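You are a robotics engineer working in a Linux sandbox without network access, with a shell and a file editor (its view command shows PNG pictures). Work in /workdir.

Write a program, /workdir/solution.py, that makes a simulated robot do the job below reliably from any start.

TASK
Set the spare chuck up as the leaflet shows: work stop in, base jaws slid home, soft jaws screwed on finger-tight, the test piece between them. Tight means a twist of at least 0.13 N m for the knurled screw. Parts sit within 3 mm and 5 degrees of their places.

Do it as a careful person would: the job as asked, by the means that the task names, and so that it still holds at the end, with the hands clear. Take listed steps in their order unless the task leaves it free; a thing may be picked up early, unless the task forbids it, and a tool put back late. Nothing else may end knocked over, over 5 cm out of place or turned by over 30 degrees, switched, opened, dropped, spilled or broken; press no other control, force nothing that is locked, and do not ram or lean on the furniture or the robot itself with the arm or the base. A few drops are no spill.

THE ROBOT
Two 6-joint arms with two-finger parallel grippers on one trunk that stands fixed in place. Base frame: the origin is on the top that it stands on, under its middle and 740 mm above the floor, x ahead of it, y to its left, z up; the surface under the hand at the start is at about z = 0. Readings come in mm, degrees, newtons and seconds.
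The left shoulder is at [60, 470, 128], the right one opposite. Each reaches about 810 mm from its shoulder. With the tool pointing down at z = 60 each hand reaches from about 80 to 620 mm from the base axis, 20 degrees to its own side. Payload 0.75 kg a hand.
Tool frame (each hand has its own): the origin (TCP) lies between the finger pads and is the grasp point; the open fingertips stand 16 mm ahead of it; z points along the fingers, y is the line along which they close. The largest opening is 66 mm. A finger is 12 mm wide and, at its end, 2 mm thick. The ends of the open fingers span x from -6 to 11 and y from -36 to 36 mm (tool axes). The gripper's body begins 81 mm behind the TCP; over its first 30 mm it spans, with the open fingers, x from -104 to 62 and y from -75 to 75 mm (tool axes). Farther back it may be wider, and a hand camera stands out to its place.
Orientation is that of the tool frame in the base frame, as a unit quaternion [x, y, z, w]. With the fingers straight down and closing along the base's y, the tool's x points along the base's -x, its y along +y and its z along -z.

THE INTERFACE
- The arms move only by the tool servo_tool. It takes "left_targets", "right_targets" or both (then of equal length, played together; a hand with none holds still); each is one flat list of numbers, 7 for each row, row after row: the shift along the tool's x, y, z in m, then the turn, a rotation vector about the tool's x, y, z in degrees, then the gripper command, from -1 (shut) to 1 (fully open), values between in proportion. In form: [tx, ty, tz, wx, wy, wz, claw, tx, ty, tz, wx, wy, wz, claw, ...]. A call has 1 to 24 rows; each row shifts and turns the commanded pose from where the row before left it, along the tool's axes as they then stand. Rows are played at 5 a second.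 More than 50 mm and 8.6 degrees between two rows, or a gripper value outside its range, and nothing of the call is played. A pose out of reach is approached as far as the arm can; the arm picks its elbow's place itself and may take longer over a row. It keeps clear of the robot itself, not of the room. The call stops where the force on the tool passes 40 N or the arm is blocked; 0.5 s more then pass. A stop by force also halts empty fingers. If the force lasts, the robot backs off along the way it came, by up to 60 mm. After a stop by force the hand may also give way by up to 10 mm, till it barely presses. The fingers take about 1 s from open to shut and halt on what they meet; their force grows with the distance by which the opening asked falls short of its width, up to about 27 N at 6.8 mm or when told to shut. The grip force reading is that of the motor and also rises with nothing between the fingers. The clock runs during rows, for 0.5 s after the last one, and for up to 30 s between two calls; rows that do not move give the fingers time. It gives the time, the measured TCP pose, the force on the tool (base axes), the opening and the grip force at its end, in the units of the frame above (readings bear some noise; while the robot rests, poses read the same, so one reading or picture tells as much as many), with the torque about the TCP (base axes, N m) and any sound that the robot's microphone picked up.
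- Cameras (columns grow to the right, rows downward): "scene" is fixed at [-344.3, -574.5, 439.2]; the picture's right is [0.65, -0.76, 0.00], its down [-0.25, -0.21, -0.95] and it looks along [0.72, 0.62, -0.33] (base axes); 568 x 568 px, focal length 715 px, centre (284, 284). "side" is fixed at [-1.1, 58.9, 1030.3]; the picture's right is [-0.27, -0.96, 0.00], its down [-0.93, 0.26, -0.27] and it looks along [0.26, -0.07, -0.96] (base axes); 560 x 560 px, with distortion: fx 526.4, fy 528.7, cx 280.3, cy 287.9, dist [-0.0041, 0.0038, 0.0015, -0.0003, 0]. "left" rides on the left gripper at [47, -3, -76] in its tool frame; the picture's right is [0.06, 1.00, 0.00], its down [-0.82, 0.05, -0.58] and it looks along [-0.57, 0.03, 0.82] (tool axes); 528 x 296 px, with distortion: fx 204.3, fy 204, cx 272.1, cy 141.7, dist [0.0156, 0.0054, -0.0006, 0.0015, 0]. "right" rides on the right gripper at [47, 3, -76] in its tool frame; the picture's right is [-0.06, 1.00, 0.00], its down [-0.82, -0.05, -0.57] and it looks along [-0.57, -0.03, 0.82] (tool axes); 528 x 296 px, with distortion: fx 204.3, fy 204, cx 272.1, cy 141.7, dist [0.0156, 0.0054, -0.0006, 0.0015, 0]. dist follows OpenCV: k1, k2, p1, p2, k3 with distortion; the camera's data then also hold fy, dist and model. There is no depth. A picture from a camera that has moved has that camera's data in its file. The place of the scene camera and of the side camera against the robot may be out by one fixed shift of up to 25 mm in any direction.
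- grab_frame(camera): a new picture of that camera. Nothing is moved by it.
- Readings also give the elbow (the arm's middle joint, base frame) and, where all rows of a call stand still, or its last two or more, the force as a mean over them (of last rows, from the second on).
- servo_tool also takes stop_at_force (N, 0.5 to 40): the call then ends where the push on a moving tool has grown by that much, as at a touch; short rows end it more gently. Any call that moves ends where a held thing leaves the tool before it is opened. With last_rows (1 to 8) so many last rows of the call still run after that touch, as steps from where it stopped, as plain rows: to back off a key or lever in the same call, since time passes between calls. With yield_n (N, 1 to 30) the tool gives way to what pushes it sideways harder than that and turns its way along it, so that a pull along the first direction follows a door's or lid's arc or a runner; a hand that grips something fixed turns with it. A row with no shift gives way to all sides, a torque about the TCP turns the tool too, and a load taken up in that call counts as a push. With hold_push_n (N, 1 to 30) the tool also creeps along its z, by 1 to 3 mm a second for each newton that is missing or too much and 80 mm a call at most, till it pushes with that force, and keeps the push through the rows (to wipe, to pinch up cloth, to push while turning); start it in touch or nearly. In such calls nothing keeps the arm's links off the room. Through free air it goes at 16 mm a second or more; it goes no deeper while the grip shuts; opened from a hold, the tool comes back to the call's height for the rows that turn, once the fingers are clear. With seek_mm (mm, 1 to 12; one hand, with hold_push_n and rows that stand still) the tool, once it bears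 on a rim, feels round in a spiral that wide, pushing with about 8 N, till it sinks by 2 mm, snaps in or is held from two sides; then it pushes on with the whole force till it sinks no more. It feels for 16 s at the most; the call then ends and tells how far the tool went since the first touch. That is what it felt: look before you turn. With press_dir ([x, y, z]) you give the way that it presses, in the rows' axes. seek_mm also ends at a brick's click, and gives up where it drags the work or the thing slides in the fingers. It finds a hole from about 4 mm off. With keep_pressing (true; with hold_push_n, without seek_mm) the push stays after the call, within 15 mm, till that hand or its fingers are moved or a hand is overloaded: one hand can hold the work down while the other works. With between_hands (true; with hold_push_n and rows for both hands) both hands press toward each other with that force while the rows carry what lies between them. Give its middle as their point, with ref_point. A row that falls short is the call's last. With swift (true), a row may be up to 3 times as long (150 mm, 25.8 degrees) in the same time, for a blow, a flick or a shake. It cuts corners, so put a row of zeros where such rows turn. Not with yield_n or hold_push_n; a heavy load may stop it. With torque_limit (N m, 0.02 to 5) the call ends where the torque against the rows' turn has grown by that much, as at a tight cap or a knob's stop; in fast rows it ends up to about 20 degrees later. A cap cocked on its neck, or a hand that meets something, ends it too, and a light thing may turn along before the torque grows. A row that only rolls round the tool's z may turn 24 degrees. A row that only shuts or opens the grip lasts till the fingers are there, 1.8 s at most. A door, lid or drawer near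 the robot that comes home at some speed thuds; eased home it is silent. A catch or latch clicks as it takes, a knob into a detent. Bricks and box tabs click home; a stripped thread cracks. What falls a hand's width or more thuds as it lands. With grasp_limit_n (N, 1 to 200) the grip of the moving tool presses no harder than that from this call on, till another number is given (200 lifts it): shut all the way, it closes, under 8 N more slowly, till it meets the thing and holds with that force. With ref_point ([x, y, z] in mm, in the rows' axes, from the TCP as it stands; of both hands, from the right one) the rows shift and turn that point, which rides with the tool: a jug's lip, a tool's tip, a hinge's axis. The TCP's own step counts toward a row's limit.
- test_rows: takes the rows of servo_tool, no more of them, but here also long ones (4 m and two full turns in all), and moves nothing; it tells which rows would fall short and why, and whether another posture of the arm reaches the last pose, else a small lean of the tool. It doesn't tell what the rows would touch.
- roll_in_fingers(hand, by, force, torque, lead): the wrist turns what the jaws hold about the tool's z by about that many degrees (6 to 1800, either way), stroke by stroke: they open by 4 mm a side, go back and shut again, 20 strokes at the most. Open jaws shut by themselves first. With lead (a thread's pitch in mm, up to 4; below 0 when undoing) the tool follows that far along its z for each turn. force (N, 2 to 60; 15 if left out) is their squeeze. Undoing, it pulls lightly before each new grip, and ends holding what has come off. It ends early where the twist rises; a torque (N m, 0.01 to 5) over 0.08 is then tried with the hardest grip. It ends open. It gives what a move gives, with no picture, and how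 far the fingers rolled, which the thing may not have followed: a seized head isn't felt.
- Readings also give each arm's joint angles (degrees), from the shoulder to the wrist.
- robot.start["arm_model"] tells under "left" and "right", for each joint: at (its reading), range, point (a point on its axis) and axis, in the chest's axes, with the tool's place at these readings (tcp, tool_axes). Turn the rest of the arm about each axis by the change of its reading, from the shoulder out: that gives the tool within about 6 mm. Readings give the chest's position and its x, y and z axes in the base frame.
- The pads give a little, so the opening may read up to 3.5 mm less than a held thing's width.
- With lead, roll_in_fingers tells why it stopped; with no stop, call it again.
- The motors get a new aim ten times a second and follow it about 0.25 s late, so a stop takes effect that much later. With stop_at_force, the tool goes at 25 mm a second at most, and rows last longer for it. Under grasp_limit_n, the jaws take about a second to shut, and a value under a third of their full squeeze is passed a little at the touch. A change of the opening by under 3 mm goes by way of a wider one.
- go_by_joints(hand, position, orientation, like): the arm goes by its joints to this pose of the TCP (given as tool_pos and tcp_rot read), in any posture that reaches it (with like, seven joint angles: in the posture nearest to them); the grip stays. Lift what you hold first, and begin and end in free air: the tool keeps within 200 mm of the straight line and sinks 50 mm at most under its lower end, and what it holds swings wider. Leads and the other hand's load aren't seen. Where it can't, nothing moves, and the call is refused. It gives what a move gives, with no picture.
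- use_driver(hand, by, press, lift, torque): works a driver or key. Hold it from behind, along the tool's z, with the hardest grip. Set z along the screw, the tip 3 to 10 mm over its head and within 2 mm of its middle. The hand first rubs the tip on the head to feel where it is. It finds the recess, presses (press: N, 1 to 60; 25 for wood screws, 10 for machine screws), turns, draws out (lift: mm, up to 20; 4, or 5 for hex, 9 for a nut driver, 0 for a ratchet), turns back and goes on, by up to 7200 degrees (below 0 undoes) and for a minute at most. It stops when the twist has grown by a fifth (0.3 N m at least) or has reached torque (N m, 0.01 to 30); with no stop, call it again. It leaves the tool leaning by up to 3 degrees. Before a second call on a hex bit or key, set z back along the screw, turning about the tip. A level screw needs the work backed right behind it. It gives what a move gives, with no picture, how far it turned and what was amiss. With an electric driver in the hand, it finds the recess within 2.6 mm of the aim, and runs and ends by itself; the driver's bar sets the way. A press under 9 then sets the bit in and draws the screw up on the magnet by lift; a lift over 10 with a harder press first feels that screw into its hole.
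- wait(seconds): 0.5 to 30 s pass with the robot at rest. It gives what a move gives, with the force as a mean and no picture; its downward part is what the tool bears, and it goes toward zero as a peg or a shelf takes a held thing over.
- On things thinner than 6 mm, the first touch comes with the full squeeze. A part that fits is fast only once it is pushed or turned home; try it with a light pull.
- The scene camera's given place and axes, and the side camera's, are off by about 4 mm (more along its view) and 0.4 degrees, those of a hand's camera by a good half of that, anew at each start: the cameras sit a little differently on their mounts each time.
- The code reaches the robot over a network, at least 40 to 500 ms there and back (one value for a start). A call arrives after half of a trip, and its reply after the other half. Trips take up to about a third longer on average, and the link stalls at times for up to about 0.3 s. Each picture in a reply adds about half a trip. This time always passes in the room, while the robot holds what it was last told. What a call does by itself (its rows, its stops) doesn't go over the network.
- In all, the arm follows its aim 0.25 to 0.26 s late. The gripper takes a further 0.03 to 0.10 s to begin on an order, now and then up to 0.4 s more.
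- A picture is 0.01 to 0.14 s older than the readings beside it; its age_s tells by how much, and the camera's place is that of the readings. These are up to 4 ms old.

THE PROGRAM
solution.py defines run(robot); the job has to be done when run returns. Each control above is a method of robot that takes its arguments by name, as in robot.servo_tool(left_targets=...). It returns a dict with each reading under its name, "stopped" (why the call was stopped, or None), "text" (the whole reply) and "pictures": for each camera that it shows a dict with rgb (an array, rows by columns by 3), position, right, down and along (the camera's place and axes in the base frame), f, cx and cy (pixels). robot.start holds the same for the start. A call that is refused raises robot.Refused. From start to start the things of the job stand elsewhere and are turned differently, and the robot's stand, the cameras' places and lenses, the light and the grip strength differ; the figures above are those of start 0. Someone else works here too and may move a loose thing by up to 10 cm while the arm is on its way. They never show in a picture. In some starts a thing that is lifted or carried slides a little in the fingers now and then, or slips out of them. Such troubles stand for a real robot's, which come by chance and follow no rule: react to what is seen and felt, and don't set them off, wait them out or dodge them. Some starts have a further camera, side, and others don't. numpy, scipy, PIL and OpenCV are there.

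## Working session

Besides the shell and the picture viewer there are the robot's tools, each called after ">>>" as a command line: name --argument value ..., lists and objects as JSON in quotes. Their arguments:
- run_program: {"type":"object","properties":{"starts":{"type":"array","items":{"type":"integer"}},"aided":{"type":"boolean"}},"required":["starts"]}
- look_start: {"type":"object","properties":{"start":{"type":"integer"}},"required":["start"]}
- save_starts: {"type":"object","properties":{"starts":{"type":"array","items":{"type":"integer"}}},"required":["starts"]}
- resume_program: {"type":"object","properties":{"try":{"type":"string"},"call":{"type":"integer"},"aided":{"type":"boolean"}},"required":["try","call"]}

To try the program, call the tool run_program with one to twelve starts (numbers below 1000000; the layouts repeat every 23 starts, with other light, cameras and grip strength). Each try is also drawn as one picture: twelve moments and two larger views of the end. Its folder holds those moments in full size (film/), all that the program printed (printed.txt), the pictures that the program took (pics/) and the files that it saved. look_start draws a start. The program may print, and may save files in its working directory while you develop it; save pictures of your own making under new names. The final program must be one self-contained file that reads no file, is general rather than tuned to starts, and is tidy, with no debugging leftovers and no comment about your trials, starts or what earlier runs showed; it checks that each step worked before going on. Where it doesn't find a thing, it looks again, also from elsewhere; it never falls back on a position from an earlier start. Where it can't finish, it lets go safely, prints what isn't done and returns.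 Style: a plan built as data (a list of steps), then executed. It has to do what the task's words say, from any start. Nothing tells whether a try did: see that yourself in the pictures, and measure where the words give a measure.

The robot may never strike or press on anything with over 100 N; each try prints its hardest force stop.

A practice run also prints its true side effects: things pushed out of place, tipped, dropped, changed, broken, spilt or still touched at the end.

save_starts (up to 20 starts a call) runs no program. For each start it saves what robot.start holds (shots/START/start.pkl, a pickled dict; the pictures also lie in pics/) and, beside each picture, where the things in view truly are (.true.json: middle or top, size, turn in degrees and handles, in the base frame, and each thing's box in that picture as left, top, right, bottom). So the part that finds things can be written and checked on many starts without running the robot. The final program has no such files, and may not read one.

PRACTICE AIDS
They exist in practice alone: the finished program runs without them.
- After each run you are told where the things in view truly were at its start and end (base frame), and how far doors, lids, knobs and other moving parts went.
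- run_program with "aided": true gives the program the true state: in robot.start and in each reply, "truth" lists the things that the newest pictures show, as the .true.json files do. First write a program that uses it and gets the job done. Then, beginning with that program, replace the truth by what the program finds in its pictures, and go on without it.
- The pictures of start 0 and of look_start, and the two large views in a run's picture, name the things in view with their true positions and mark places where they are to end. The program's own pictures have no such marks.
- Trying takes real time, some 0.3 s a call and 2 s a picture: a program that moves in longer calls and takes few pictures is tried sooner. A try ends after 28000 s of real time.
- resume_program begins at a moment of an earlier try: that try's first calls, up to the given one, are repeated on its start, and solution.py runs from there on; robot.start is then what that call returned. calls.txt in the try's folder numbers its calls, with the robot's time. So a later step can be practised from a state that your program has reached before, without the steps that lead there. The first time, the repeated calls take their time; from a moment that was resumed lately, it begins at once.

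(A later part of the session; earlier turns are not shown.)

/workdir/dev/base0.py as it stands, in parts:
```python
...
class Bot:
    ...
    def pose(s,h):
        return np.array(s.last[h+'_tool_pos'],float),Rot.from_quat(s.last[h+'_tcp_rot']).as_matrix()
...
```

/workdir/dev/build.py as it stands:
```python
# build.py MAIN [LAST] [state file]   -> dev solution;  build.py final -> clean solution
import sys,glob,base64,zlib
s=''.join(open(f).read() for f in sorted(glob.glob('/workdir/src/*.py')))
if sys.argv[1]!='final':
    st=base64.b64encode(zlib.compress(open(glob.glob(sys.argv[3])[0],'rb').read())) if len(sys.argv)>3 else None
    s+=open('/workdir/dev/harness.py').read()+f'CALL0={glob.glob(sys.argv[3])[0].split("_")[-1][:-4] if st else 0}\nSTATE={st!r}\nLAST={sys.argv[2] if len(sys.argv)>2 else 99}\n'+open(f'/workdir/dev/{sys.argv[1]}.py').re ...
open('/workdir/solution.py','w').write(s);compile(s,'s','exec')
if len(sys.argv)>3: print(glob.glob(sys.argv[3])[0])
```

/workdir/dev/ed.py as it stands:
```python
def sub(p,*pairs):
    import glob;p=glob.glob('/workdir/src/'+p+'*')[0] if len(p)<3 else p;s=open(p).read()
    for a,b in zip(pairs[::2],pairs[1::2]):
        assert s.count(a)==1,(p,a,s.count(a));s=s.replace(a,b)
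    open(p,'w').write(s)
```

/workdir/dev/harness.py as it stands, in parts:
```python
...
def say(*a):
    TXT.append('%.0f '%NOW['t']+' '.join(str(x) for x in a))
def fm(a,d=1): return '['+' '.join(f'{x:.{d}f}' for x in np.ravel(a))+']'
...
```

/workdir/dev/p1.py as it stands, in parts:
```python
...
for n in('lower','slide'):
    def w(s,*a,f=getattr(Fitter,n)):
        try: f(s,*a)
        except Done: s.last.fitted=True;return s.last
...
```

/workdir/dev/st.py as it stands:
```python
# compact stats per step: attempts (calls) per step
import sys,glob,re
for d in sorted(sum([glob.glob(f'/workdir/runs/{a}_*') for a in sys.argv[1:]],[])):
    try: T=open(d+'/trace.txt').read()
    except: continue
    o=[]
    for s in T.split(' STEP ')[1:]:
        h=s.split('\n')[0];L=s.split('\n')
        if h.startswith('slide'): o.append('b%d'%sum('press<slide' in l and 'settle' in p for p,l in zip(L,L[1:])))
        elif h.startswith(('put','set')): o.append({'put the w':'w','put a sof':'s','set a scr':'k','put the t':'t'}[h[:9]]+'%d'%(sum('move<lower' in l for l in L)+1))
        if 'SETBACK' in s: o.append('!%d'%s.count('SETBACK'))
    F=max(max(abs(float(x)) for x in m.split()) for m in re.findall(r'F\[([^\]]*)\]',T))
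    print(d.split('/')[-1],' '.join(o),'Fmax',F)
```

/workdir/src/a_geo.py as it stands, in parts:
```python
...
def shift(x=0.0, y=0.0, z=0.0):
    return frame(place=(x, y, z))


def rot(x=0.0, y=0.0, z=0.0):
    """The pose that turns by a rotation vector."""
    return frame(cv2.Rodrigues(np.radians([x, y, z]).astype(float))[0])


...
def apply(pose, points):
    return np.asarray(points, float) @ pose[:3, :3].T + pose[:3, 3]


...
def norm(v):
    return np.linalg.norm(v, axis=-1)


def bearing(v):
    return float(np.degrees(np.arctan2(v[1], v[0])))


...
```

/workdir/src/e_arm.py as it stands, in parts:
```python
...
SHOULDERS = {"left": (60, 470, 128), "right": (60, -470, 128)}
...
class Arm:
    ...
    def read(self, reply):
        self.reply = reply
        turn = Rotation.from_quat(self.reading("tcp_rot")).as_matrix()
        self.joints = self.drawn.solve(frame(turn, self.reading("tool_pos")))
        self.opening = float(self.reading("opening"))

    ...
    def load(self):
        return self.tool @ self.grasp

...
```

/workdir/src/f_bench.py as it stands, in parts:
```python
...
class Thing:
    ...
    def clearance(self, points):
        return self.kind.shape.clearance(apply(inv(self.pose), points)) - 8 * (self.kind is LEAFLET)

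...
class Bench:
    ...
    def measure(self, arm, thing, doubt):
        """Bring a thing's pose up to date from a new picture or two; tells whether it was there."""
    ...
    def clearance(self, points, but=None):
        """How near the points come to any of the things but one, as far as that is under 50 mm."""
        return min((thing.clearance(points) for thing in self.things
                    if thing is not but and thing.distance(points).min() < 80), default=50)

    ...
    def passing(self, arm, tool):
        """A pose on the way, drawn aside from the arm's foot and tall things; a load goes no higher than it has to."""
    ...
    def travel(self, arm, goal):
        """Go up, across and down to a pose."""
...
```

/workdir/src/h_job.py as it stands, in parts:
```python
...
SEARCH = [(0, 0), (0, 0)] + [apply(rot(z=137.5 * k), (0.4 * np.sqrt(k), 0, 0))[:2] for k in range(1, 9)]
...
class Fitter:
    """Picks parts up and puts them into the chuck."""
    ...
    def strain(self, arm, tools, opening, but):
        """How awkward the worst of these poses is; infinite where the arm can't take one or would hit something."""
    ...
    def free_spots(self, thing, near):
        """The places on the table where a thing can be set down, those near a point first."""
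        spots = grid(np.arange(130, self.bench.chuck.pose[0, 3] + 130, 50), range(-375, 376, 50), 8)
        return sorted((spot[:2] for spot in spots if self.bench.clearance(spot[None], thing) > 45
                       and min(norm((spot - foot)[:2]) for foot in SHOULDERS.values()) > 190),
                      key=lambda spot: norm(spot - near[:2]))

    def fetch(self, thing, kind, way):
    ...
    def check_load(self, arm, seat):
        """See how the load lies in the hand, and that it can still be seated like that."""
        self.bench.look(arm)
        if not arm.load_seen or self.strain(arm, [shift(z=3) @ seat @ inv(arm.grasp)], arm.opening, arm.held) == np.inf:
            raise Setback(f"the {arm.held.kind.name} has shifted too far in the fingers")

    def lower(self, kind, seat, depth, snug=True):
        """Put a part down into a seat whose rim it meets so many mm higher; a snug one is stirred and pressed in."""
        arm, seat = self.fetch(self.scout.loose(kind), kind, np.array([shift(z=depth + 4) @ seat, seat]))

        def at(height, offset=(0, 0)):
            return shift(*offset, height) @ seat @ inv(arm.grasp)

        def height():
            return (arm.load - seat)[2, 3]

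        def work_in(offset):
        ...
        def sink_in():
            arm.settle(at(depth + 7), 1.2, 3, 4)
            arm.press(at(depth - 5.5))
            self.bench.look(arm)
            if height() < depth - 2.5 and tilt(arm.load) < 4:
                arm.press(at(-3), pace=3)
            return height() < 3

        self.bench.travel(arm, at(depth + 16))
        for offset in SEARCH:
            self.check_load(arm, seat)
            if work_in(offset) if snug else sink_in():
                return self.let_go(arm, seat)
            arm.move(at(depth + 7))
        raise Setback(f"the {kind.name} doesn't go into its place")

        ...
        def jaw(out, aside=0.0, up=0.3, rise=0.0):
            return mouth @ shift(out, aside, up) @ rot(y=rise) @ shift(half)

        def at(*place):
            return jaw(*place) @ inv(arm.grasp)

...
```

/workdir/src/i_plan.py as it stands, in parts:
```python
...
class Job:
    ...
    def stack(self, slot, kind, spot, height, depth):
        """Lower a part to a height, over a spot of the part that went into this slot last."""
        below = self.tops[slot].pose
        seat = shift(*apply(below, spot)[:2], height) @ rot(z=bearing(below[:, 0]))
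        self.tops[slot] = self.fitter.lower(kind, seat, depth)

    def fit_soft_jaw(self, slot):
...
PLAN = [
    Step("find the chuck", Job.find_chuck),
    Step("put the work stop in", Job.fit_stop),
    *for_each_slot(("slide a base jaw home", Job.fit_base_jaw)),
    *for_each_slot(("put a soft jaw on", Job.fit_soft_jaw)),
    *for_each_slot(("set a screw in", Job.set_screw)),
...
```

```bash
cd /workdir && cat src/f_bench.py src/g_find.py
```

```text
# ---------------------------------------------------------------- what is where

DOWN = rot(y=180)
WORKSPACE = np.array([260.0, 30, CHUCK_TOP])
ON_TABLE = spread(8, 8, 0.3, 0.1, 0.1, 8)
LEANING = spread(8, 8, 4, 10, 10, 8)
IN_PLACE = spread(2, 2, 0.5, 0.3, 0.3, 2)
IN_SLOT = spread(20, 2, 0.5, 0.3, 1, 2)
IN_FINGERS = spread(1.5, 0.4, 1.5, 0.6, 2.5, 0.6)
SLID_IN_FINGERS = spread(8, 0.5, 8, 0.8, 20, 0.8)
PADS = shift(3, 0, 10)
WIDE_REACHES = (8, 6, 5, 3.5, 2.5, 1.5, 1.5)


class Thing:
    def __init__(self, kind, pose, doubt=ON_TABLE):
        self.kind, self.pose, self.doubt = kind, pose, doubt
        self.origin, self.fitted = pose, False

    @property
    def middle(self):
        return apply(self.pose, (0, 0, self.kind.size[2] / 2))

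    @property
    def top(self):
        return apply(self.pose, corners(self.kind))[:, 2].max()

    @property
    def tall(self):
        return self.kind.size[2] > CHUCK_TOP

    @property
    def broad(self):
        """Whether a part that falls can stay on it."""
        return self.kind in (CHUCK, HOLDER)

    def clearance(self, points):
        return self.kind.shape.clearance(apply(inv(self.pose), points)) - 8 * (self.kind is LEAFLET)

    def hides(self, point, view):
        back = inv(self.pose)
        return self.kind.shape.hides(apply(back, [point]), apply(back, view.pose[:3, 3]), 0)[0]

    def distance(self, points):
        """How far points are from the thing, seen from above."""
        flat, half = apply(inv(self.pose), points)[..., :2], np.array(self.kind.size[:2]) / 2
        return norm(flat) - half[0] if self.kind.round else norm(np.maximum(np.abs(flat) - half, 0))


class Bench:
    """The arms and the things before them: keeps track of the things and takes the hands safely among them."""

    def __init__(self, robot):
        self.robot = robot
        self.arms = [Arm(robot, side) for side in SHOULDERS]
        self.mast, self.chuck = Thing(MAST, np.eye(4)), Thing(CHUCK, shift(*WORKSPACE[:2]))
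        self.things = [self.mast]

    def blockers(self, view, thing):
        return [(other.kind.shape, inv(view.pose) @ other.pose) for other in self.things
                if other is not thing and other.distance(thing.middle) < 130]

    def look(self, arm):
        """Take a picture, and tell from it where the hand is by the chuck and how the load lies in the hand."""
        view = arm.picture()
        if arm.held:
            self.see_load(arm, view)
        if norm(self.chuck.middle - view.pose[:3, 3]) < 260:
            fit = view.fit(CHUCK.shape, inv(view.pose) @ self.chuck.pose,
                           arm.built.doubt_at(arm.joints, self.chuck.pose), blockers=self.blockers(view, self.chuck))
            if fit.share > 0.45 and fit.hits > 25:
                arm.built.learn(arm.joints, fit, self.chuck.pose)
                view.pose = arm.built.frames(arm.joints)[-1]
        return view

    def see_load(self, arm, view):
        back, shape = inv(view.pose) @ arm.tool, arm.held.kind.shape
        prior, carry = back @ arm.grasp, carried(PADS, arm.grasp)
        stayed = view.fit(shape, prior, carry @ IN_FINGERS @ carry.T, reaches=(7, 5, 3.5, 2.5, 1.5, 1.5))
        guesses = [back @ PADS @ shift(z=slip) @ rot(y=swing) @ inv(PADS) @ arm.grasp
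                   for slip in (-4, 0, 4, 8) for swing in range(-48, 49, 4)]
        slid = best_of(view.fit(shape, prior, carry @ SLID_IN_FINGERS @ carry.T, start, (), WIDE_REACHES)
                       for start in view.search(shape, guesses, 22, keep=6))
        fit = slid if slid.share > stayed.share + 0.04 else stayed
        arm.load_seen = fit.share > 0.42
        if arm.load_seen:
            arm.grasp = inv(back) @ fit.pose
        arm.held.pose = arm.load

    def match(self, arm, view, thing, doubt, reach):
        """The best fit of a thing within reach pixels of where it is thought to be."""
        shape, blockers, fits = thing.kind.shape, self.blockers(view, thing), []
        for turn in thing.kind.twins:
            pose = thing.pose @ rot(z=turn)
            prior, leeway = inv(view.pose) @ pose, doubt + arm.built.doubt_at(arm.joints, pose)
            twists = [0] if thing.kind.round else np.sqrt(doubt[5, 5]) * np.linspace(-2, 2, 9)
            slides = range(-45, 46, 15) if doubt is IN_SLOT else [0]
            guesses = [prior @ shift(slide) @ rot(z=twist) for slide in slides for twist in twists]
            starts = [prior] + (view.search(shape, guesses, reach, blockers) if reach else [])
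            fits += [view.fit(shape, prior, leeway, start, blockers) for start in starts]
        return best_of(fits)

    def measure(self, arm, thing, doubt):
        """Bring a thing's pose up to date from a new picture or two; tells whether it was there."""
        for back in (0, 15):
            if back:
                arm.move(shift(z=back) @ arm.tool)
            view = self.look(arm)
            fit = self.match(arm, view, thing, doubt, 20)
            if fit.share > 0.45 and fit.weakest > 0.35:
                thing.pose = view.pose @ fit.pose
                return True
        return False

    def off_plate(self, pose):
        """How far outside the chuck's plate a pose is."""
        return np.abs((inv(self.chuck.pose) @ pose)[:2, 3]).max() - PLATE_HALF

    def clearance(self, points, but=None):
        """How near the points come to any of the things but one, as far as that is under 50 mm."""
        return min((thing.clearance(points) for thing in self.things
                    if thing is not but and thing.distance(points).min() < 80), default=50)

    def outlook(self, arm, target, distance, roll=0):
        """A pose from which the hand's camera looks at a point, as steeply as the arm allows."""
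        toward = shift(*target) @ rot(z=bearing(target - arm.built.foot[:3, 3]))
        tools = [toward @ rot(y=-slant) @ DOWN @ shift(z=-distance) @ rot(z=90 + roll) @ inv(arm.built.mount)
                 for slant in (15, 25, 5, 35, 45, 55, -10, -25, -40)]
        return max(tools, key=lambda tool: min(0, arm.built.slack(tool) - 5, arm.leeway(tool), arm.foot_room(tool) - 10,
                                               norm(arm.built.wrist(tool)[:2]) - 125))

    def skimming(self, arm, tool):
        """The pose, at the height at which arm and load safely pass over what stands near them."""
        points = arm.bulk(tool)
        ground = np.full(len(points), 0 if arm.held else CHUCK_TOP)
        for thing in self.things:
            if thing is not arm.held and not thing.tall:
                ground = np.maximum(ground, thing.top - 2 * np.maximum(thing.distance(points) - 22, 0))
        return shift(z=(ground + 22 - points[:, 2]).max()) @ tool

    def raised(self, arm, tool):
        return max(tool, self.skimming(arm, tool), key=lambda pose: pose[2, 3])

    def passing(self, arm, tool):
        """A pose on the way, drawn aside from the arm's foot and tall things; a load goes no higher than it has to."""
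        tool = self.skimming(arm, tool) if arm.held else self.raised(arm, tool)
        for _ in range(5):
            tool = shift(*max(0, 8 - arm.foot_room(tool)) * unit((tool - arm.built.foot)[:2, 3])) @ tool
            for thing in self.things:
                if thing.tall and (lack := 18 - thing.clearance(arm.bulk(tool))) > 0:
                    tool = shift(min(lack, 25) * np.sign((self.chuck.pose - thing.pose)[0, 3])) @ tool
        return self.raised(arm, tool)

    def travel(self, arm, goal):
        """Go up, across and down to a pose."""
        if arm.aim is None:
            arm.take_aim()
        under, over = self.raised(arm, arm.tool), self.raised(arm, goal)
        start, end = arm.built.solve(under), arm.built.solve(over)
        count = int(max(norm((over - under)[:3, 3]) / 25, np.abs(end - start).max() / 8))
        across = [joints + wrapped(arm.built.solve(self.passing(arm, arm.built.tool(joints))) - joints)
                  for joints in np.linspace(start, end, count + 2)[1:-1]]
        down = [arm.built.solve(shift(z=z) @ goal) for z in np.arange(0, (over - goal)[2, 3], 15)[::-1]]
        arm.run([start, *across, end, *down])

    def park(self, arm):
        x, y, _ = SHOULDERS[arm.side]
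        rest = shift(x + 220, 0.85 * y, 230) @ DOWN
        if norm(gap(arm.tool, rest)[:3]) > 30:
            self.travel(arm, rest)

    def make_way(self, arm):
        for other in self.arms:
            if other is not arm:
                self.park(other)


# ---------------------------------------------------------------- finding things

# Each sweep gives the hand's x, the ys at which it looks, and whether it looks inward (1) or outward (-1).
SWEEPS = [(270, (460, 380, 300, 220, 140, 60, -60, -140, -220, -300, -380), 1),
          (210, (500, 420, 340, 260, 180, 100, -100, -180, -260, -340, -420, -500), 1),
          (290, (400, 300, 200, 100, 10, -100, -200, -300, -400), -1)]


class Scout:
    """Finds the chuck, tunes the arms on it, and finds the parts that lie about."""

    def __init__(self, bench):
        self.bench, self.chuck_views, self.disproved = bench, [], []
        self.upset, self.lost = False, None

    def overviews(self):
        bench = self.bench
        for camera in ("scene", "side"):
            if camera in bench.robot.start["pictures"]:
                yield View(bench.robot.start["pictures"][camera])
        for arm in bench.arms:
            bench.make_way(arm)
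            for roll in (0, 70, -70):
                bench.travel(arm, bench.outlook(arm, WORKSPACE, 300, roll))
                yield arm.picture()

    def find_chuck(self):
        bench = self.bench
        for view in self.overviews():
            guesses = [inv(view.pose) @ shift(*WORKSPACE[:2] + (x, y)) for x in (-90, 0, 90) for y in (-80, 0, 80)]
            fit = best_of(view.fit(CHUCK.shape, pose, spread(30, 30, 30, 1, 1, 10), reaches=WIDE_REACHES)
                          for pose in view.search(CHUCK.shape, guesses, 50))
            if fit.share > 0.4:
                bench.chuck = Thing(CHUCK, set_down(view, view.pose @ fit.pose, CHUCK_TOP))
                bench.things = [bench.mast, bench.chuck]
                if all(self.calibrate(arm) for arm in bench.arms[::-1]):
                    over = bench.chuck.pose @ shift(z=CHUCK_TOP) @ DOWN
                    offsets = [(over - arm.drawn.tool(arm.built.solve(over)))[:2, 3] for arm in bench.arms]
                    bench.mast.pose = shift(*np.mean(offsets, 0))
                    self.find_leaflet()
                    return
        raise Setback("the chuck can't be found")

    def calibrate(self, arm):
        """Learn an arm's errors from views of the chuck; tells whether it was seen."""
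        bench, chuck = self.bench, self.bench.chuck.pose
        bench.make_way(arm)
        for distance, roll in ((270, 0), (190, 70), (190, -70)):
            bench.travel(arm, bench.outlook(arm, apply(chuck, (0, 0, CHUCK_TOP)), distance, roll))
            view = arm.picture()
            prior, doubt = inv(view.pose) @ chuck, arm.built.doubt_at(arm.joints, chuck)
            guesses = [prior @ shift(z=z) @ rot(z=turn) for z in (-10, 0, 10) for turn in range(-12, 13, 6)]
            fit = best_of(view.fit(CHUCK.shape, prior, doubt, start, (), WIDE_REACHES)
                          for start in view.search(CHUCK.shape, guesses, 70))
            if fit.share > 0.5:
                if not any(other.built.sightings for other in bench.arms):
                    chuck[:] = shift(*(view.pose @ fit.pose)[:2, 3]) @ rot(z=bearing(chuck[:, 0]))
                arm.built.learn(arm.joints, fit, chuck)
                view.pose = arm.built.frames(arm.joints)[-1]
                self.chuck_views.append(view)
            if not arm.built.sightings:
                return False
        return True

    def find_leaflet(self):
        """The leaflet stands behind the chuck, where the hands have to keep clear of it."""
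        chuck, sights = self.bench.chuck.pose, []
        for view in self.chuck_views:
            prior, blockers = inv(view.pose) @ chuck @ shift(270), [(CHUCK.shape, inv(view.pose) @ chuck)]
            guesses = [prior @ shift(x, y) @ rot(z=turn)
                       for x, y, turn in product((-20, 0, 20), range(-125, 126, 25), (-4, 0, 4))]
            for start in view.search(LEAFLET.shape, guesses, 14, blockers):
                fit = view.fit(LEAFLET.shape, prior, spread(30, 60, 1, 0.3, 0.3, 5), start, blockers, WIDE_REACHES)
                if fit.weakest > 0.5:
                    sights.append((fit.weakest * fit.hits, view.pose @ fit.pose))
        if sights:
            self.bench.things.append(Thing(LEAFLET, max(sights, key=lambda sight: sight[0])[1]))

    def lose(self, thing):
        """Forget where a part is; a screw may have been moved along with its holder."""
        kin = (SCREW, HOLDER) if thing.kind is SCREW else ()
        self.bench.things = [other for other in self.bench.things
                             if other is not thing and (other.fitted or other.kind not in kin)]
        self.upset, self.lost = True, thing
        if thing.kind.righted:
            self.disproved.append((-0.5, thing))

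    def loose(self, kind):
        """A part of this kind that isn't in the chuck yet."""
        def at_hand():
            return [thing for thing in self.bench.things if thing.kind.name == kind.name and not thing.fitted]

        if self.lost or not at_hand():
            self.survey()
        if not at_hand():
            raise Setback(f"no {kind.name} can be found")
        return min(at_hand(), key=lambda thing: norm(thing.middle - self.bench.chuck.middle))

    def lookouts(self):
        """Arms and poses to look from: first at the place where a part was lost, then all over the table."""
        bench, first = self.bench, max(SWEEPS[0][1])
        if self.lost:
            spot, first = self.lost.middle * (1, 1, 0), self.lost.middle[1]
            arm = min(bench.arms, key=lambda arm: norm(spot - SHOULDERS[arm.side]))
            for roll in (0, 70, -70):
                yield arm, bench.outlook(arm, spot, 250, roll)
        for x, ys, way in SWEEPS:
            for y in sorted(ys, key=lambda y: (y * first < 0, abs(y - way * np.sign(y) * 40 - first))):
                yield bench.arms[y < 0], shift(x, y, 210) @ rot(z=-90 * way * np.sign(y)) @ DOWN

    def survey(self):
        """Take pictures with the hands' cameras until no part is missing."""
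        bench, glimpses, found = self.bench, list(self.disproved), []
        for arm, tool in self.lookouts():
            if not missing(bench.things + found):
                break
            bench.make_way(arm)
            arm.part_fingers(WIDEST)
            bench.travel(arm, bench.passing(arm, tool))
            view = arm.picture()
            glimpses += self.scan(arm, view, self.guesses(view))
            found = self.sift(glimpses)
        bench.things += found
        self.lost = None

    def guesses(self, view):
        """Missing things that a picture hints at; one that has fallen may lie on something else."""
        bench = self.bench
        kinds, floors, most = STANDING, [(view.pose[:3, 3] * (1, 1, 0), 340)], 6
        if self.upset:
            kinds, most = STANDING + TOPPLED, 14
            levels = [(bench.chuck, PLATE_TOP)] + [(thing, thing.kind.size[2]) for thing in bench.things if thing.broad]
            floors += [(apply(thing.pose, (0, 0, z)), PLATE_HALF) for thing, z in levels]
        if self.lost and self.lost.pose[2, 3] > HOLDER_TOP:
            yield Thing(self.lost.kind, self.lost.pose, LEANING)
        for kind, floor in product(kinds, floors):
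            if kind.name in missing(bench.things):
                spots = view.spots(kind.shape, [0] if kind.round else range(0, 360, 6), *floor)
                things = (Thing(kind, spot, LEANING if self.upset and bench.off_plate(spot) < 30 else ON_TABLE)
                          for spot in spots)
                yield from islice((thing for thing in things if self.plausible(thing, view)), most)

    def plausible(self, thing, view):
        """Whether a thing could rest at its place and be seen there."""
        bench, top = self.bench, apply(thing.pose, (0, 0, thing.kind.size[2]))
        floor = max((other.top for other in bench.things if other.broad and other.distance(top) <= 0),
                    default=PLATE_TOP * (bench.off_plate(thing.pose) < 0))
        return abs(thing.pose[2, 3] - floor) < 2 and not any(
            other.hides(top, view) or not other.broad and other.distance(top) < 5 for other in bench.things)

    def scan(self, arm, view, guesses):
        """The guesses that a picture bears out, each with the weight of the evidence."""
        glimpses = []
        for thing in guesses:
            fit = self.bench.match(arm, view, thing, thing.doubt, 0)
            if thing.kind.righted and fit.share > 0.33:
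                fit = self.bench.match(arm, view, thing, thing.doubt, 8)
            whole = len(thing.kind.shape.seen_from(inv(fit.pose)[:3, 3])[0])
            weight = min(fit.share, fit.hits / (0.9 * whole + 1), fit.weakest + 0.17)
            weight -= 0.42 if thing.doubt is ON_TABLE else 0.53
            floor, thing.pose = thing.pose[2, 3], view.pose @ fit.pose
            if thing.doubt is ON_TABLE:
                thing.pose = set_down(view, thing.pose, thing.kind.size[2], floor)
            if weight > 0:
                glimpses.append((weight, thing))
            if thing.kind is HOLDER and fit.share > 0.5:
                holes = [thing.pose @ shift(k * HOLDER_PITCH, 0, HOLDER_TOP - SHANK) for k in (-1, 0, 1)]
                glimpses += self.scan(arm, view, [Thing(SCREW, hole) for hole in holes])
        return glimpses

    def sift(self, glimpses):
        """The best attested things that there is room and stock for."""
        def evidence(thing):
            return sum(weight for weight, other in glimpses
                       if other.kind is thing.kind and norm(other.middle - thing.middle) < 8)

        found = []
        for weight, thing in sorted(glimpses, key=lambda glimpse: -glimpse[0] - evidence(glimpse[1])):
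            known, attested = self.bench.things + found, weight > 0 and evidence(thing) > 0.2
            if attested and thing.kind.name in missing(known) and not overlap(thing, known):
                found.append(thing)
        return found


def missing(things):
    return [name for name, count in STOCK.items() if sum(thing.kind.name == name for thing in things) < count]


def overlap(thing, others):
    """Whether a thing's middle would be inside one of the others, where it doesn't belong."""
    return any(other.distance(thing.middle) < 5 for other in others
               if other.kind.name == thing.kind.name or max(thing.pose[2, 3], other.pose[2, 3]) < 4)


def set_down(view, pose, height, floor=0.0):
    """The upright pose on a floor that shows its point at this height on the same ray as the pose does."""
    eye = view.pose[:3, 3]
    ray = apply(pose, (0, 0, height)) - eye
    return shift(*(eye + ray * (floor + height - eye[2]) / ray[2])[:2], floor) @ rot(z=bearing(pose[:, 0]))
```

```bash
cd /workdir && sed -i 's/def w(s,\*a,f=getattr(Fitter,n)):/def w(s,*a,f=getattr(Fitter,n),**k):/; s/try: f(s,\*a)$/try: f(s,*a,**k)/' dev/p1.py && time python3 dev/p1.py 0 1; cat dev/m1.py dev/harness.py
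```

```text
0 [285.  50.] 4s wL0/1 bL0/5 bL20/54 sR20/20 kR0/3 kR30/30 kR0/7 tL0/13
1 [185.  50.] 10s bL30/33 (down) bL10/10 sR10/10 sR0/17 kR20/20 kR0/1 tL0/14
2 [285. 100.] 5s wL0/1 bL10/10 sR30/32 sR20/20 kR20/29 kR40/40 kR-10/15 tL0/17
3 [285.  50.] 4s wL0/1 bL0/8 bL0/37 bL20/45 sL0/9 kR0/3 kR30/30 kR0/1 tL0/8
4 [335.   0.] 4s bL30/127 sR20/20 sR0/4 kR0/1 kR-20/30 kR0/1 tL-10/15
5 [235.   0.] 3s bL30/30 sR0/2 sR0/29 kR10/10 kR0/8 tL0/14
6 [185. 100.] 5s bL0/5 kL20/20 kR30/30 kR0/1 tL0/10
7 [285.   0.] 3s bL30/30 sR10/10 kR20/20 kR0/9 tL0/14
8 [335. 100.] 6s bL-30/74 sL10/10 sR30/34 kR20/22 kR50/50 kR30/30 tL0/15
9 [185. -50.] 3s bL30/33 sR20/20 kR0/1 kR0/1 kR0/7 tL0/11
10 [335.  50.] 6s bL20/34 sR10/14 sR30/30 sR10/38 kR-10/15 kR30/31 kR-10/15 tL0/18
11 [285.   0.] 5s bL30/30 sR10/10 kR20/20 kR0/12 tL0/16
12 [235.  50.] 4s wL0/1 bL10/10 sR20/20 kR0/1 kR30/30 kR0/1 tL0/13
13 [285. 100.] 5s wL0/1 bL0/12 bL10/14 sR30/32 sR20/20 kR20/20 kR40/40 kR-10/15 tL0/20
14 [235.  50.] 4s bL20/31 sL10/12 kR20/20 kR0/1 tL0/18
15 [235.  50.] 4s bL-30/89 sL0/11 sR20/20 kR20/20 kR0/3 tL10/30
16 [285.  50.] 4s bL20/37 sR20/20 kR0/2 kR30/30 kR0/9 tL0/17
17 [335. 100.] 5s bL10/17 sL-10/17 sL30/30 sR30/34 kR20/22 kL40/41 kR20/30 tL0/20
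18 [235.  50.] 3s bL10/10 sR20/20 kR20/20 kR0/9 tL0/15
19 [235. 100.] 6s bL20/27 sL20/20 sR10/10 kR20/21 kL30/30 kR-10/15 tL0/19
20 [185.   0.] 3s bL-10/26 bL20/20 sR30/30 kR0/5 kR0/9 tL0/16
21 [235.  50.] 3s bL40/56 sR20/20 kR20/22 kR0/3 tL0/18
22 [335.  50.] 5s bL20/41 sR30/30 sR10/10 kR10/10 kR30/31 kR-10/15 tL0/16
_pg=Fitter.plan_grasp
def pg(s,thing,kind,ways,but):
    t=time.process_time();c=_pg(s,thing,kind,ways,but)
    if c and who(2,1)=='take':
        a=c.arm;T=c.end@inv(c.grasp@c.righting);s.bench.robot.ref=c.end
        say('PLAN',kind.name,fm(thing.kind.size,0),a.side,'pitch %.0f'%np.degrees(np.arcsin(-inv(c.grasp)[2,0])),'cost %.0f slack %.0f'%(c.cost,a.built.slack(T)),fm(a.built.solve(c.start@inv(c.grasp)),0),fm(a.built.solve(T),0),'cpu %.1f'%(time.process_time()-t))
    return c
Fitter.plan_grasp=pg
_sv=Scout.survey
def sv(s,*a):
    t=time.process_time();p=NOW['pic'];_sv(s,*a);say('SURVEY pics',p+1,NOW['pic'],'missing',missing(s.bench.things),'cpu %.0f'%(time.process_time()-t))
Scout.survey=sv
_print=print
def print(*a): say('SETBACK',*a);_print('%.0f'%NOW['t'],*a)
def run(robot):
    spy=Spy(robot)
    try:
        if STATE: job,first=load_state(spy,STATE)
        else: job,first=Job(spy),0
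        spy.bench=job.bench
        for i,step in list(enumerate(PLAN))[first:LAST]:
            save_state(spy,i,(job,i));say('STEP',step.what)
            if 'HOOK' in globals(): HOOK(job,i)
            if not carry_out(job,step): print('GAVE UP at',i);break
        else: save_state(spy,LAST,(job,LAST))
    except Exception: print(traceback.format_exc()[-350:])
    finally: dump()


# ---------------------------------------------------------------- dev harness
import pickle, time, traceback, sys, base64, zlib
np.set_printoptions(precision=1, suppress=True, linewidth=200)
for _i,_k in enumerate(TOPPLED): globals()['TOPPLED%d'%_i]=_k
EV=[];TXT=[];NOW={'t':0,'pic':-1,'truth':{}}
def say(*a):
    TXT.append('%.0f '%NOW['t']+' '.join(str(x) for x in a))
def fm(a,d=1): return '['+' '.join(f'{x:.{d}f}' for x in np.ravel(a))+']'
def who(n=2,k=3):
    f=sys._getframe(n);o=[]
    while f and len(o)<k:
        if f.f_code.co_name not in('<genexpr>','<listcomp>','<lambda>','<module>','_run_code','_run_module_as_main','_run2','play','follow','run','max','best_of','match'): o.append(f.f_code.co_name)
        f=f.f_back
    return '<'.join(o)
class Spy:
    def __init__(s,r): s.r=r;s.start=r.start;s.Refused=r.Refused;s.n=CALL0;s.bench=None;s.ref=None
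    def __getattr__(s,name):
        def call(**k):
            try: r=getattr(s.r,name)(**k)
            except s.r.Refused as e: say('REFUSED',name,e);raise
            s.n+=1
            if name=='grab_frame':
                NOW['pic']+=1;p=dict(r['pictures'][k['camera']]);p['rgb']=cv2.imencode('.png',p['rgb'])[1];EV.append(('pic',NOW['pic'],k['camera'],p,r.get('truth'),snapshot(s.bench)))
            elif 'time' in r:
                NOW['t']=r['time'];NOW['call']=(s.n,'' if name=='servo_tool' else name[:5],who(2,2),len(k.get('left_targets',k.get('right_targets',[])))//7)
            return r
        return call
def snapshot(b):
    if b is None: return None
    return [(t.kind.name,t.pose.copy(),t.fitted) for t in b.things]
_read=Arm.read
def read(s,r):
    _read(s,r)
    if 'call' in NOW and s.robot.bench is not None:
        ref=s.robot.ref;x=s.load if s.held else s.tool
        pos=fm(gap(ref,x)) if s.held and ref is not None and not s.held.kind.round else fm((x-ref)[:3,3])+'t%.1f'%tilt(x) if s.held and ref is not None else fm(x[:3,3])
        extra=' '.join(l for l in r['text'].split('\n') if not l.startswith(('time','left_','right_','chest')) and 'joints allow' not in l)
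        say(*NOW['call'],s.side[0],pos,'o%.1f'%s.opening,'F'+fm(s.reading('contact_force'),0),'T%.2f q%.0f g%.0f'%(s.reading('ft_torque')[2],s.joints[5],s.reading('finger_force')) if 'tighten' in who(2,4) or 'run_down' in who(2,4) else '',extra[:330])
Arm.read=read
_fit=View.fit
def fit(s,shape,prior,doubt,start=None,blockers=(),*a,**k):
    f=_fit(s,shape,prior,doubt,start,blockers,*a,**k)
    nm=next((v.name for v in globals().values() if isinstance(v,Kind) and v.shape is shape),'other')
    w=who(2,2)
    if not w.startswith(('find_mount','scan','detect')):
        EV.append(('fit',NOW['pic'],nm,tuple(f),prior,doubt,s.outline(shape,f.pose,blockers)[1].astype(np.float32),s.pose.copy()))
        key=(NOW['pic'],nm)
        if NOW.get('key')==key:
            if f.share<=NOW['share']: return f
            TXT.pop()
        NOW['key'],NOW['share']=key,f.share
        say('  pic',NOW['pic'],w.split('<')[0],nm,'%.2f/%.2f'%(f.share,f.weakest),f.hits,fm(gap(prior,f.pose)))
    return f
View.fit=fit
_run=Arm.run
def _run2(s,path):
    q0=s.joints.copy();_run(s,path);EV.append(('move',s.side,q0,np.array(path),s.aim.copy(),s.joints.copy(),s.held.kind.name if s.held else None))
Arm.run=_run2
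_picture=Arm.picture
def picture(s):
    v=_picture(s);EV.append(('view',NOW['pic'],s.side,v.pose.copy(),s.built.mount.copy(),s.opening,s.joints.copy()));return v
Arm.picture=picture
class P(pickle.Pickler):
    def persistent_id(s,o):
        if isinstance(o,Spy): return 'robot'
        if isinstance(o,(Kind,type)) and not isinstance(o,np.dtype):
            for k,v in globals().items():
                if v is o and k!='_k' and (isinstance(o,Kind) or o.__module__==Arm.__module__): return k
def save_state(spy,name,state):
    import io;b=io.BytesIO()
    for a in spy.bench.arms: a.reply={k:v for k,v in a.reply.items() if k not in('pictures','arm_model')}
    P(b).dump(state);open(f'state_{name}_{spy.n}.bin','wb').write(b.getvalue());say('=== STATE',name,'call',spy.n)
def load_state(spy,blob):
    import io
    class U(pickle.Unpickler):
        def persistent_load(s,k): return spy if k=='robot' else globals().get(k)
    return U(io.BytesIO(zlib.decompress(base64.b64decode(blob)))).load()
def dump():
    pickle.dump(EV,open('ev.pkl','wb'));open('trace.txt','w').write('\n'.join(TXT)+'\n')
real	0m54.593s
user	1m40.877s
sys	0m0.511s
```

```bash
cd /workdir && python3 - <<'EOF'
exec(open('dev/ed.py').read())
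sub('h',
'''    def lower(self, kind, seat, depth, snug=True):
        """Put a part down into a seat whose rim it meets so many mm higher; a snug one is stirred and pressed in."""
''','''    def drift(self, arm, jaw):
        """How far a jaw has been pushed since it was last seen, told from a look past the load."""
        before, sides = jaw.pose, [self.bench.passing(arm, arm.tool @ shift(y=side)) for side in (-45, 45)]
        self.bench.travel(arm, min(sides, key=lambda tool: self.strain(arm, [tool], arm.opening, arm.held)))
        self.bench.measure(arm, jaw, IN_SLOT)
        return (jaw.pose - before)[:2, 3]

    def lower(self, kind, seat, depth, jaw=None, snug=True):
        """Put a part down into a seat, in the chuck or on a jaw, whose rim it meets so many mm higher."""
''',
'''        self.bench.travel(arm, at(depth + 16))
        for offset in SEARCH:
            self.check_load(arm, seat)
''','''        self.bench.travel(arm, at(depth + 24))
        for failures, offset in enumerate(SEARCH):
            if jaw and failures % 4 == 2:
                seat = shift(*self.drift(arm, jaw)) @ seat
                self.bench.travel(arm, at(depth + 24))
            self.check_load(arm, seat)
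''',
'''        return sorted((spot[:2] for spot in spots if self.bench.clearance(spot[None], thing) > 45
                       and min(norm((spot - foot)[:2]) for foot in SHOULDERS.values()) > 190),
                      key=lambda spot: norm(spot - near[:2]))
''','''        free = [spot[:2] for spot in spots if self.bench.clearance(spot[None], thing) > 45 and from_feet(spot) > 190]
        return sorted(free, key=lambda spot: norm(spot - near[:2]))
''')
sub('i','''        below = self.tops[slot].pose
        seat = shift(*apply(below, spot)[:2], height) @ rot(z=bearing(below[:, 0]))
        self.tops[slot] = self.fitter.lower(kind, seat, depth)
''','''        jaw = self.tops[slot]
        seat = shift(*apply(jaw.pose, spot)[:2], height) @ rot(z=bearing(jaw.pose[:, 0]))
        self.tops[slot] = self.fitter.lower(kind, seat, depth, jaw)
''')
sub('g','''        return abs(thing.pose[2, 3] - floor) < 2 and not any(''','''        return abs(thing.pose[2, 3] - floor) < 2 and from_feet(top) > 110 and not any(''',
'''def missing(things):''','''def from_feet(point):
    return min(norm((point - shoulder)[:2]) for shoulder in SHOULDERS.values())


def missing(things):''')
EOF
cat > dev/m8.py <<'EOF'
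exec(open('/workdir/dev/m1.py').read()) if False else None
EOF
cat dev/m1.py > dev/m8.py; cat >> dev/m8.py <<'EOF'
def HOOK(job,i):
    if i in (5,6,7,8,9,10):
        t=job.tops[PLAN[i].arguments[0]];say('HOOK true-ish',fm(t.pose[:3,3]));t.pose=t.pose@shift((-4,5,9)[i%3])
_dr=Fitter.drift
def dr(s,a,j):
    d=_dr(s,a,j);say('DRIFT',fm(d),fm(j.pose[:3,3]));return d
Fitter.drift=dr
EOF
python3 dev/build.py m8 11; cat src/a_geo.py | sed -n 1,60p
```

```text
from collections import namedtuple
from contextlib import suppress
from functools import cache
from itertools import islice, product

import cv2
import numpy as np
from scipy.spatial import ConvexHull
from scipy.spatial.transform import Rotation


class Setback(Exception):
    """A step has gone wrong; another try may mend it."""


# ---------------------------------------------------------------- geometry
# Lengths are in mm, angles in degrees, poses are 4 x 4 matrices.

def frame(turn=None, place=(0, 0, 0)):
    pose = np.eye(4)
    if turn is not None:
        pose[:3, :3] = turn
    pose[:3, 3] = place
    return pose


def shift(x=0.0, y=0.0, z=0.0):
    return frame(place=(x, y, z))


def rot(x=0.0, y=0.0, z=0.0):
    """The pose that turns by a rotation vector."""
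    return frame(cv2.Rodrigues(np.radians([x, y, z]).astype(float))[0])


def inv(pose):
    return frame(pose[:3, :3].T, -pose[:3, :3].T @ pose[:3, 3])


def apply(pose, points):
    return np.asarray(points, float) @ pose[:3, :3].T + pose[:3, 3]


def nudged(pose, step):
    """The pose shifted by step[:3] and turned by step[3:], along its own axes."""
    return pose @ shift(*step[:3]) @ rot(*step[3:])


def gap(a, b):
    """The step that nudges pose a into pose b."""
    between = inv(a) @ b
    return np.r_[between[:3, 3], Rotation.from_matrix(between[:3, :3]).as_rotvec(degrees=True)]


def carried(a, b):
    """The matrix that turns a small nudge of pose a into that of pose b, when the two move as one."""
    between = inv(b) @ a
    turn = between[:3, :3]
    return np.block([[turn, np.radians(np.cross(between[:3, 3], turn.T).T)], [np.zeros((3, 3)), turn]])
```

>>> run_program --starts '[42,44]' --aided true

```text
start 42: the program ran to its end; ended at 688 s after 325 calls; force stops 0; side effects: none; picture: runs/028_start42/film.png
truly, at the start (base frame, mm): work stop middle [328.0, 322.0, 17.0], turned -88.0 degrees; base jaw middle [277.0, 250.0, 21.0], turned 173.0 degrees; soft jaw middle [164.0, -65.0, 15.0], turned 178.0 degrees; base jaw middle [189.0, 325.0, 21.0], turned 178.0 degrees; soft jaw middle [126.0, -135.0, 15.0], turned -30.0 degrees; base jaw middle [182.0, 383.0, 21.0], turned 176.0 degrees; soft jaw middle [241.0, -220.0, 15.0], turned -29.0 degrees; test piece middle [356.0, 419.0, 24.0], turned -90.0 degrees; knurled screw middle [330.0, -92.0, 25.0], turned -89.0 degrees; knurled screw middle [331.0, -142.0, 25.0], turned -89.0 degrees; knurled screw middle [332.0, -192.0, 25.0], turned -89.0 degrees; parts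 bin middle [485.0, -390.0, 63.0], turned -90.0 degrees; leaflet middle [511.0, 32.0, 133.0], turned -89.0 degrees; screw holder middle [331.0, -142.0, 12.0], turned -89.0 degrees
truly, at the end (base frame, mm): work stop middle [235.0, 100.0, 69.0], turned -89.0 degrees; base jaw middle [174.0, 100.0, 69.0], turned 180.0 degrees; soft jaw middle [176.0, 100.0, 97.0], turned 180.0 degrees; base jaw middle [265.0, 152.0, 69.0], turned 60.0 degrees; soft jaw middle [264.0, 150.0, 97.0], turned 60.0 degrees; base jaw middle [267.0, 44.0, 69.0], turned -60.0 degrees; soft jaw middle [266.0, 46.0, 97.0], turned -60.0 degrees; test piece middle [356.0, 419.0, 24.0], turned -90.0 degrees; knurled screw middle [171.0, 100.0, 102.0], turned -104.0 degrees; knurled screw middle [267.0, 155.0, 102.0], turned -152.0 degrees; knurled screw middle [269.0, 41.0, 102.0], turned 31.0 degrees; screw holder middle [331.0, -141.0, 12.0], turned -88.0 degrees; leaflet middle [511.0, 32.0, 133.0], turned -89.0 degrees; g clamp middle [545.0, 540.0, 13.0], turned -80.0 degrees
418 put a soft jaw on (slot 3): the soft jaw isn't where it was

start 44: the program ran to its end; ended at 649 s after 343 calls; force stops 0; side effects: none; picture: runs/028_start44/film.png
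truly, at the start (base frame, mm): work stop middle [298.0, 275.0, 17.0], turned -87.0 degrees; base jaw middle [345.0, 195.0, 21.0], turned 177.0 degrees; soft jaw middle [144.0, -98.0, 15.0], turned 5.0 degrees; base jaw middle [144.0, 241.0, 21.0], turned 102.0 degrees; soft jaw middle [125.0, -178.0, 15.0], turned 5.0 degrees; base jaw middle [159.0, 348.0, 21.0], turned -172.0 degrees; soft jaw middle [264.0, -218.0, 15.0], turned 52.0 degrees; test piece middle [400.0, 355.0, 24.0], turned 115.0 degrees; knurled screw middle [347.0, -175.0, 25.0], turned -91.0 degrees; knurled screw middle [346.0, -225.0, 25.0], turned -91.0 degrees; knurled screw middle [346.0, -275.0, 25.0], turned -91.0 degrees; screw holder middle [346.0, -225.0, 12.0], turned -91.0 degrees; g clamp middle [545.0, 490.0, 13.0], turned -80.0 degrees; parts bin middle [485.0, -440.0, 63.0], turned -90.0 degrees; leaflet middle [506.0, 40.0, 133.0], turned -92.0 degrees
truly, at the end (base frame, mm): work stop middle [235.0, 50.0, 69.0], turned -87.0 degrees; base jaw middle [175.0, 50.0, 69.0], turned 180.0 degrees; soft jaw middle [178.0, 50.0, 97.0], turned -180.0 degrees; base jaw middle [265.0, 102.0, 69.0], turned 60.0 degrees; soft jaw middle [264.0, 99.0, 97.0], turned 61.0 degrees; base jaw middle [267.0, -5.0, 69.0], turned -60.0 degrees; soft jaw middle [266.0, -4.0, 97.0], turned -60.0 degrees; test piece middle [400.0, 355.0, 24.0], turned 115.0 degrees; knurled screw middle [172.0, 50.0, 102.0], turned 123.0 degrees; knurled screw middle [267.0, 104.0, 102.0], turned -68.0 degrees; knurled screw middle [269.0, -8.0, 102.0], turned -119.0 degrees; leaflet middle [506.0, 40.0, 133.0], turned -92.0 degrees; screw holder middle [346.0, -226.0, 12.0], turned -91.0 degrees; g clamp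 middle [545.0, 490.0, 13.0], turned -80.0 degrees
403 put a soft jaw on (slot 2): the soft jaw doesn't sit in its place
```

```bash
cd /workdir && for s in 42 44; do grep -E "HOOK|DRIFT|SETBACK|SURVEY" runs/028_start$s/trace.txt; done; python3 dev/st.py 028
```

```text
94 SURVEY pics 6 11 missing [] cpu 31
268 HOOK true-ish [176.4 91.3 49.4]
315 DRIFT [8.6 -0.0] [176.0 91.2 49.0]
334 HOOK true-ish [264.7 143.0 49.0]
386 DRIFT [2.4 2.6] [265.1 142.1 49.4]
402 HOOK true-ish [265.4 39.1 48.7]
418 SETBACK put a soft jaw on (slot 3): the soft jaw isn't where it was
429 SURVEY pics 41 41 missing [] cpu 20
487 HOOK true-ish [177.7 90.1 81.6]
529 DRIFT [8.5 1.2] [177.1 91.3 81.5]
546 HOOK true-ish [263.9 141.1 82.0]
597 DRIFT [2.3 3.6] [264.2 141.2 81.6]
612 HOOK true-ish [266.4 37.1 81.7]
672 DRIFT [-1.9 4.0] [267.0 36.8 82.1]
143 SURVEY pics 6 17 missing [] cpu 62
294 HOOK true-ish [183.0 38.3 49.0]
344 DRIFT [9.4 0.1] [183.3 38.3 49.2]
359 HOOK true-ish [272.8 91.2 49.2]
403 SETBACK put a soft jaw on (slot 2): the soft jaw doesn't sit in its place
447 DRIFT [3.0 2.4] [273.8 90.2 49.8]
460 HOOK true-ish [273.0 -13.4 48.4]
494 HOOK true-ish [185.5 38.6 82.0]
538 DRIFT [9.3 0.2] [185.8 38.8 81.7]
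556 HOOK true-ish [273.0 89.5 81.8]
594 HOOK true-ish [274.4 -15.2 81.4]
635 DRIFT [-2.5 5.1] [274.5 -14.5 81.6]
028_start42 w1 b1 b1 b1 s3 s3 s1 !1 k3 k3 k3 Fmax 18.0
028_start44 w1 b1 b1 b1 s3 s4 !1 s1 k3 k2 k3 Fmax 16.0
```

```bash
cd /workdir && python3 dev/build.py m1
```

```text
(no output)
```

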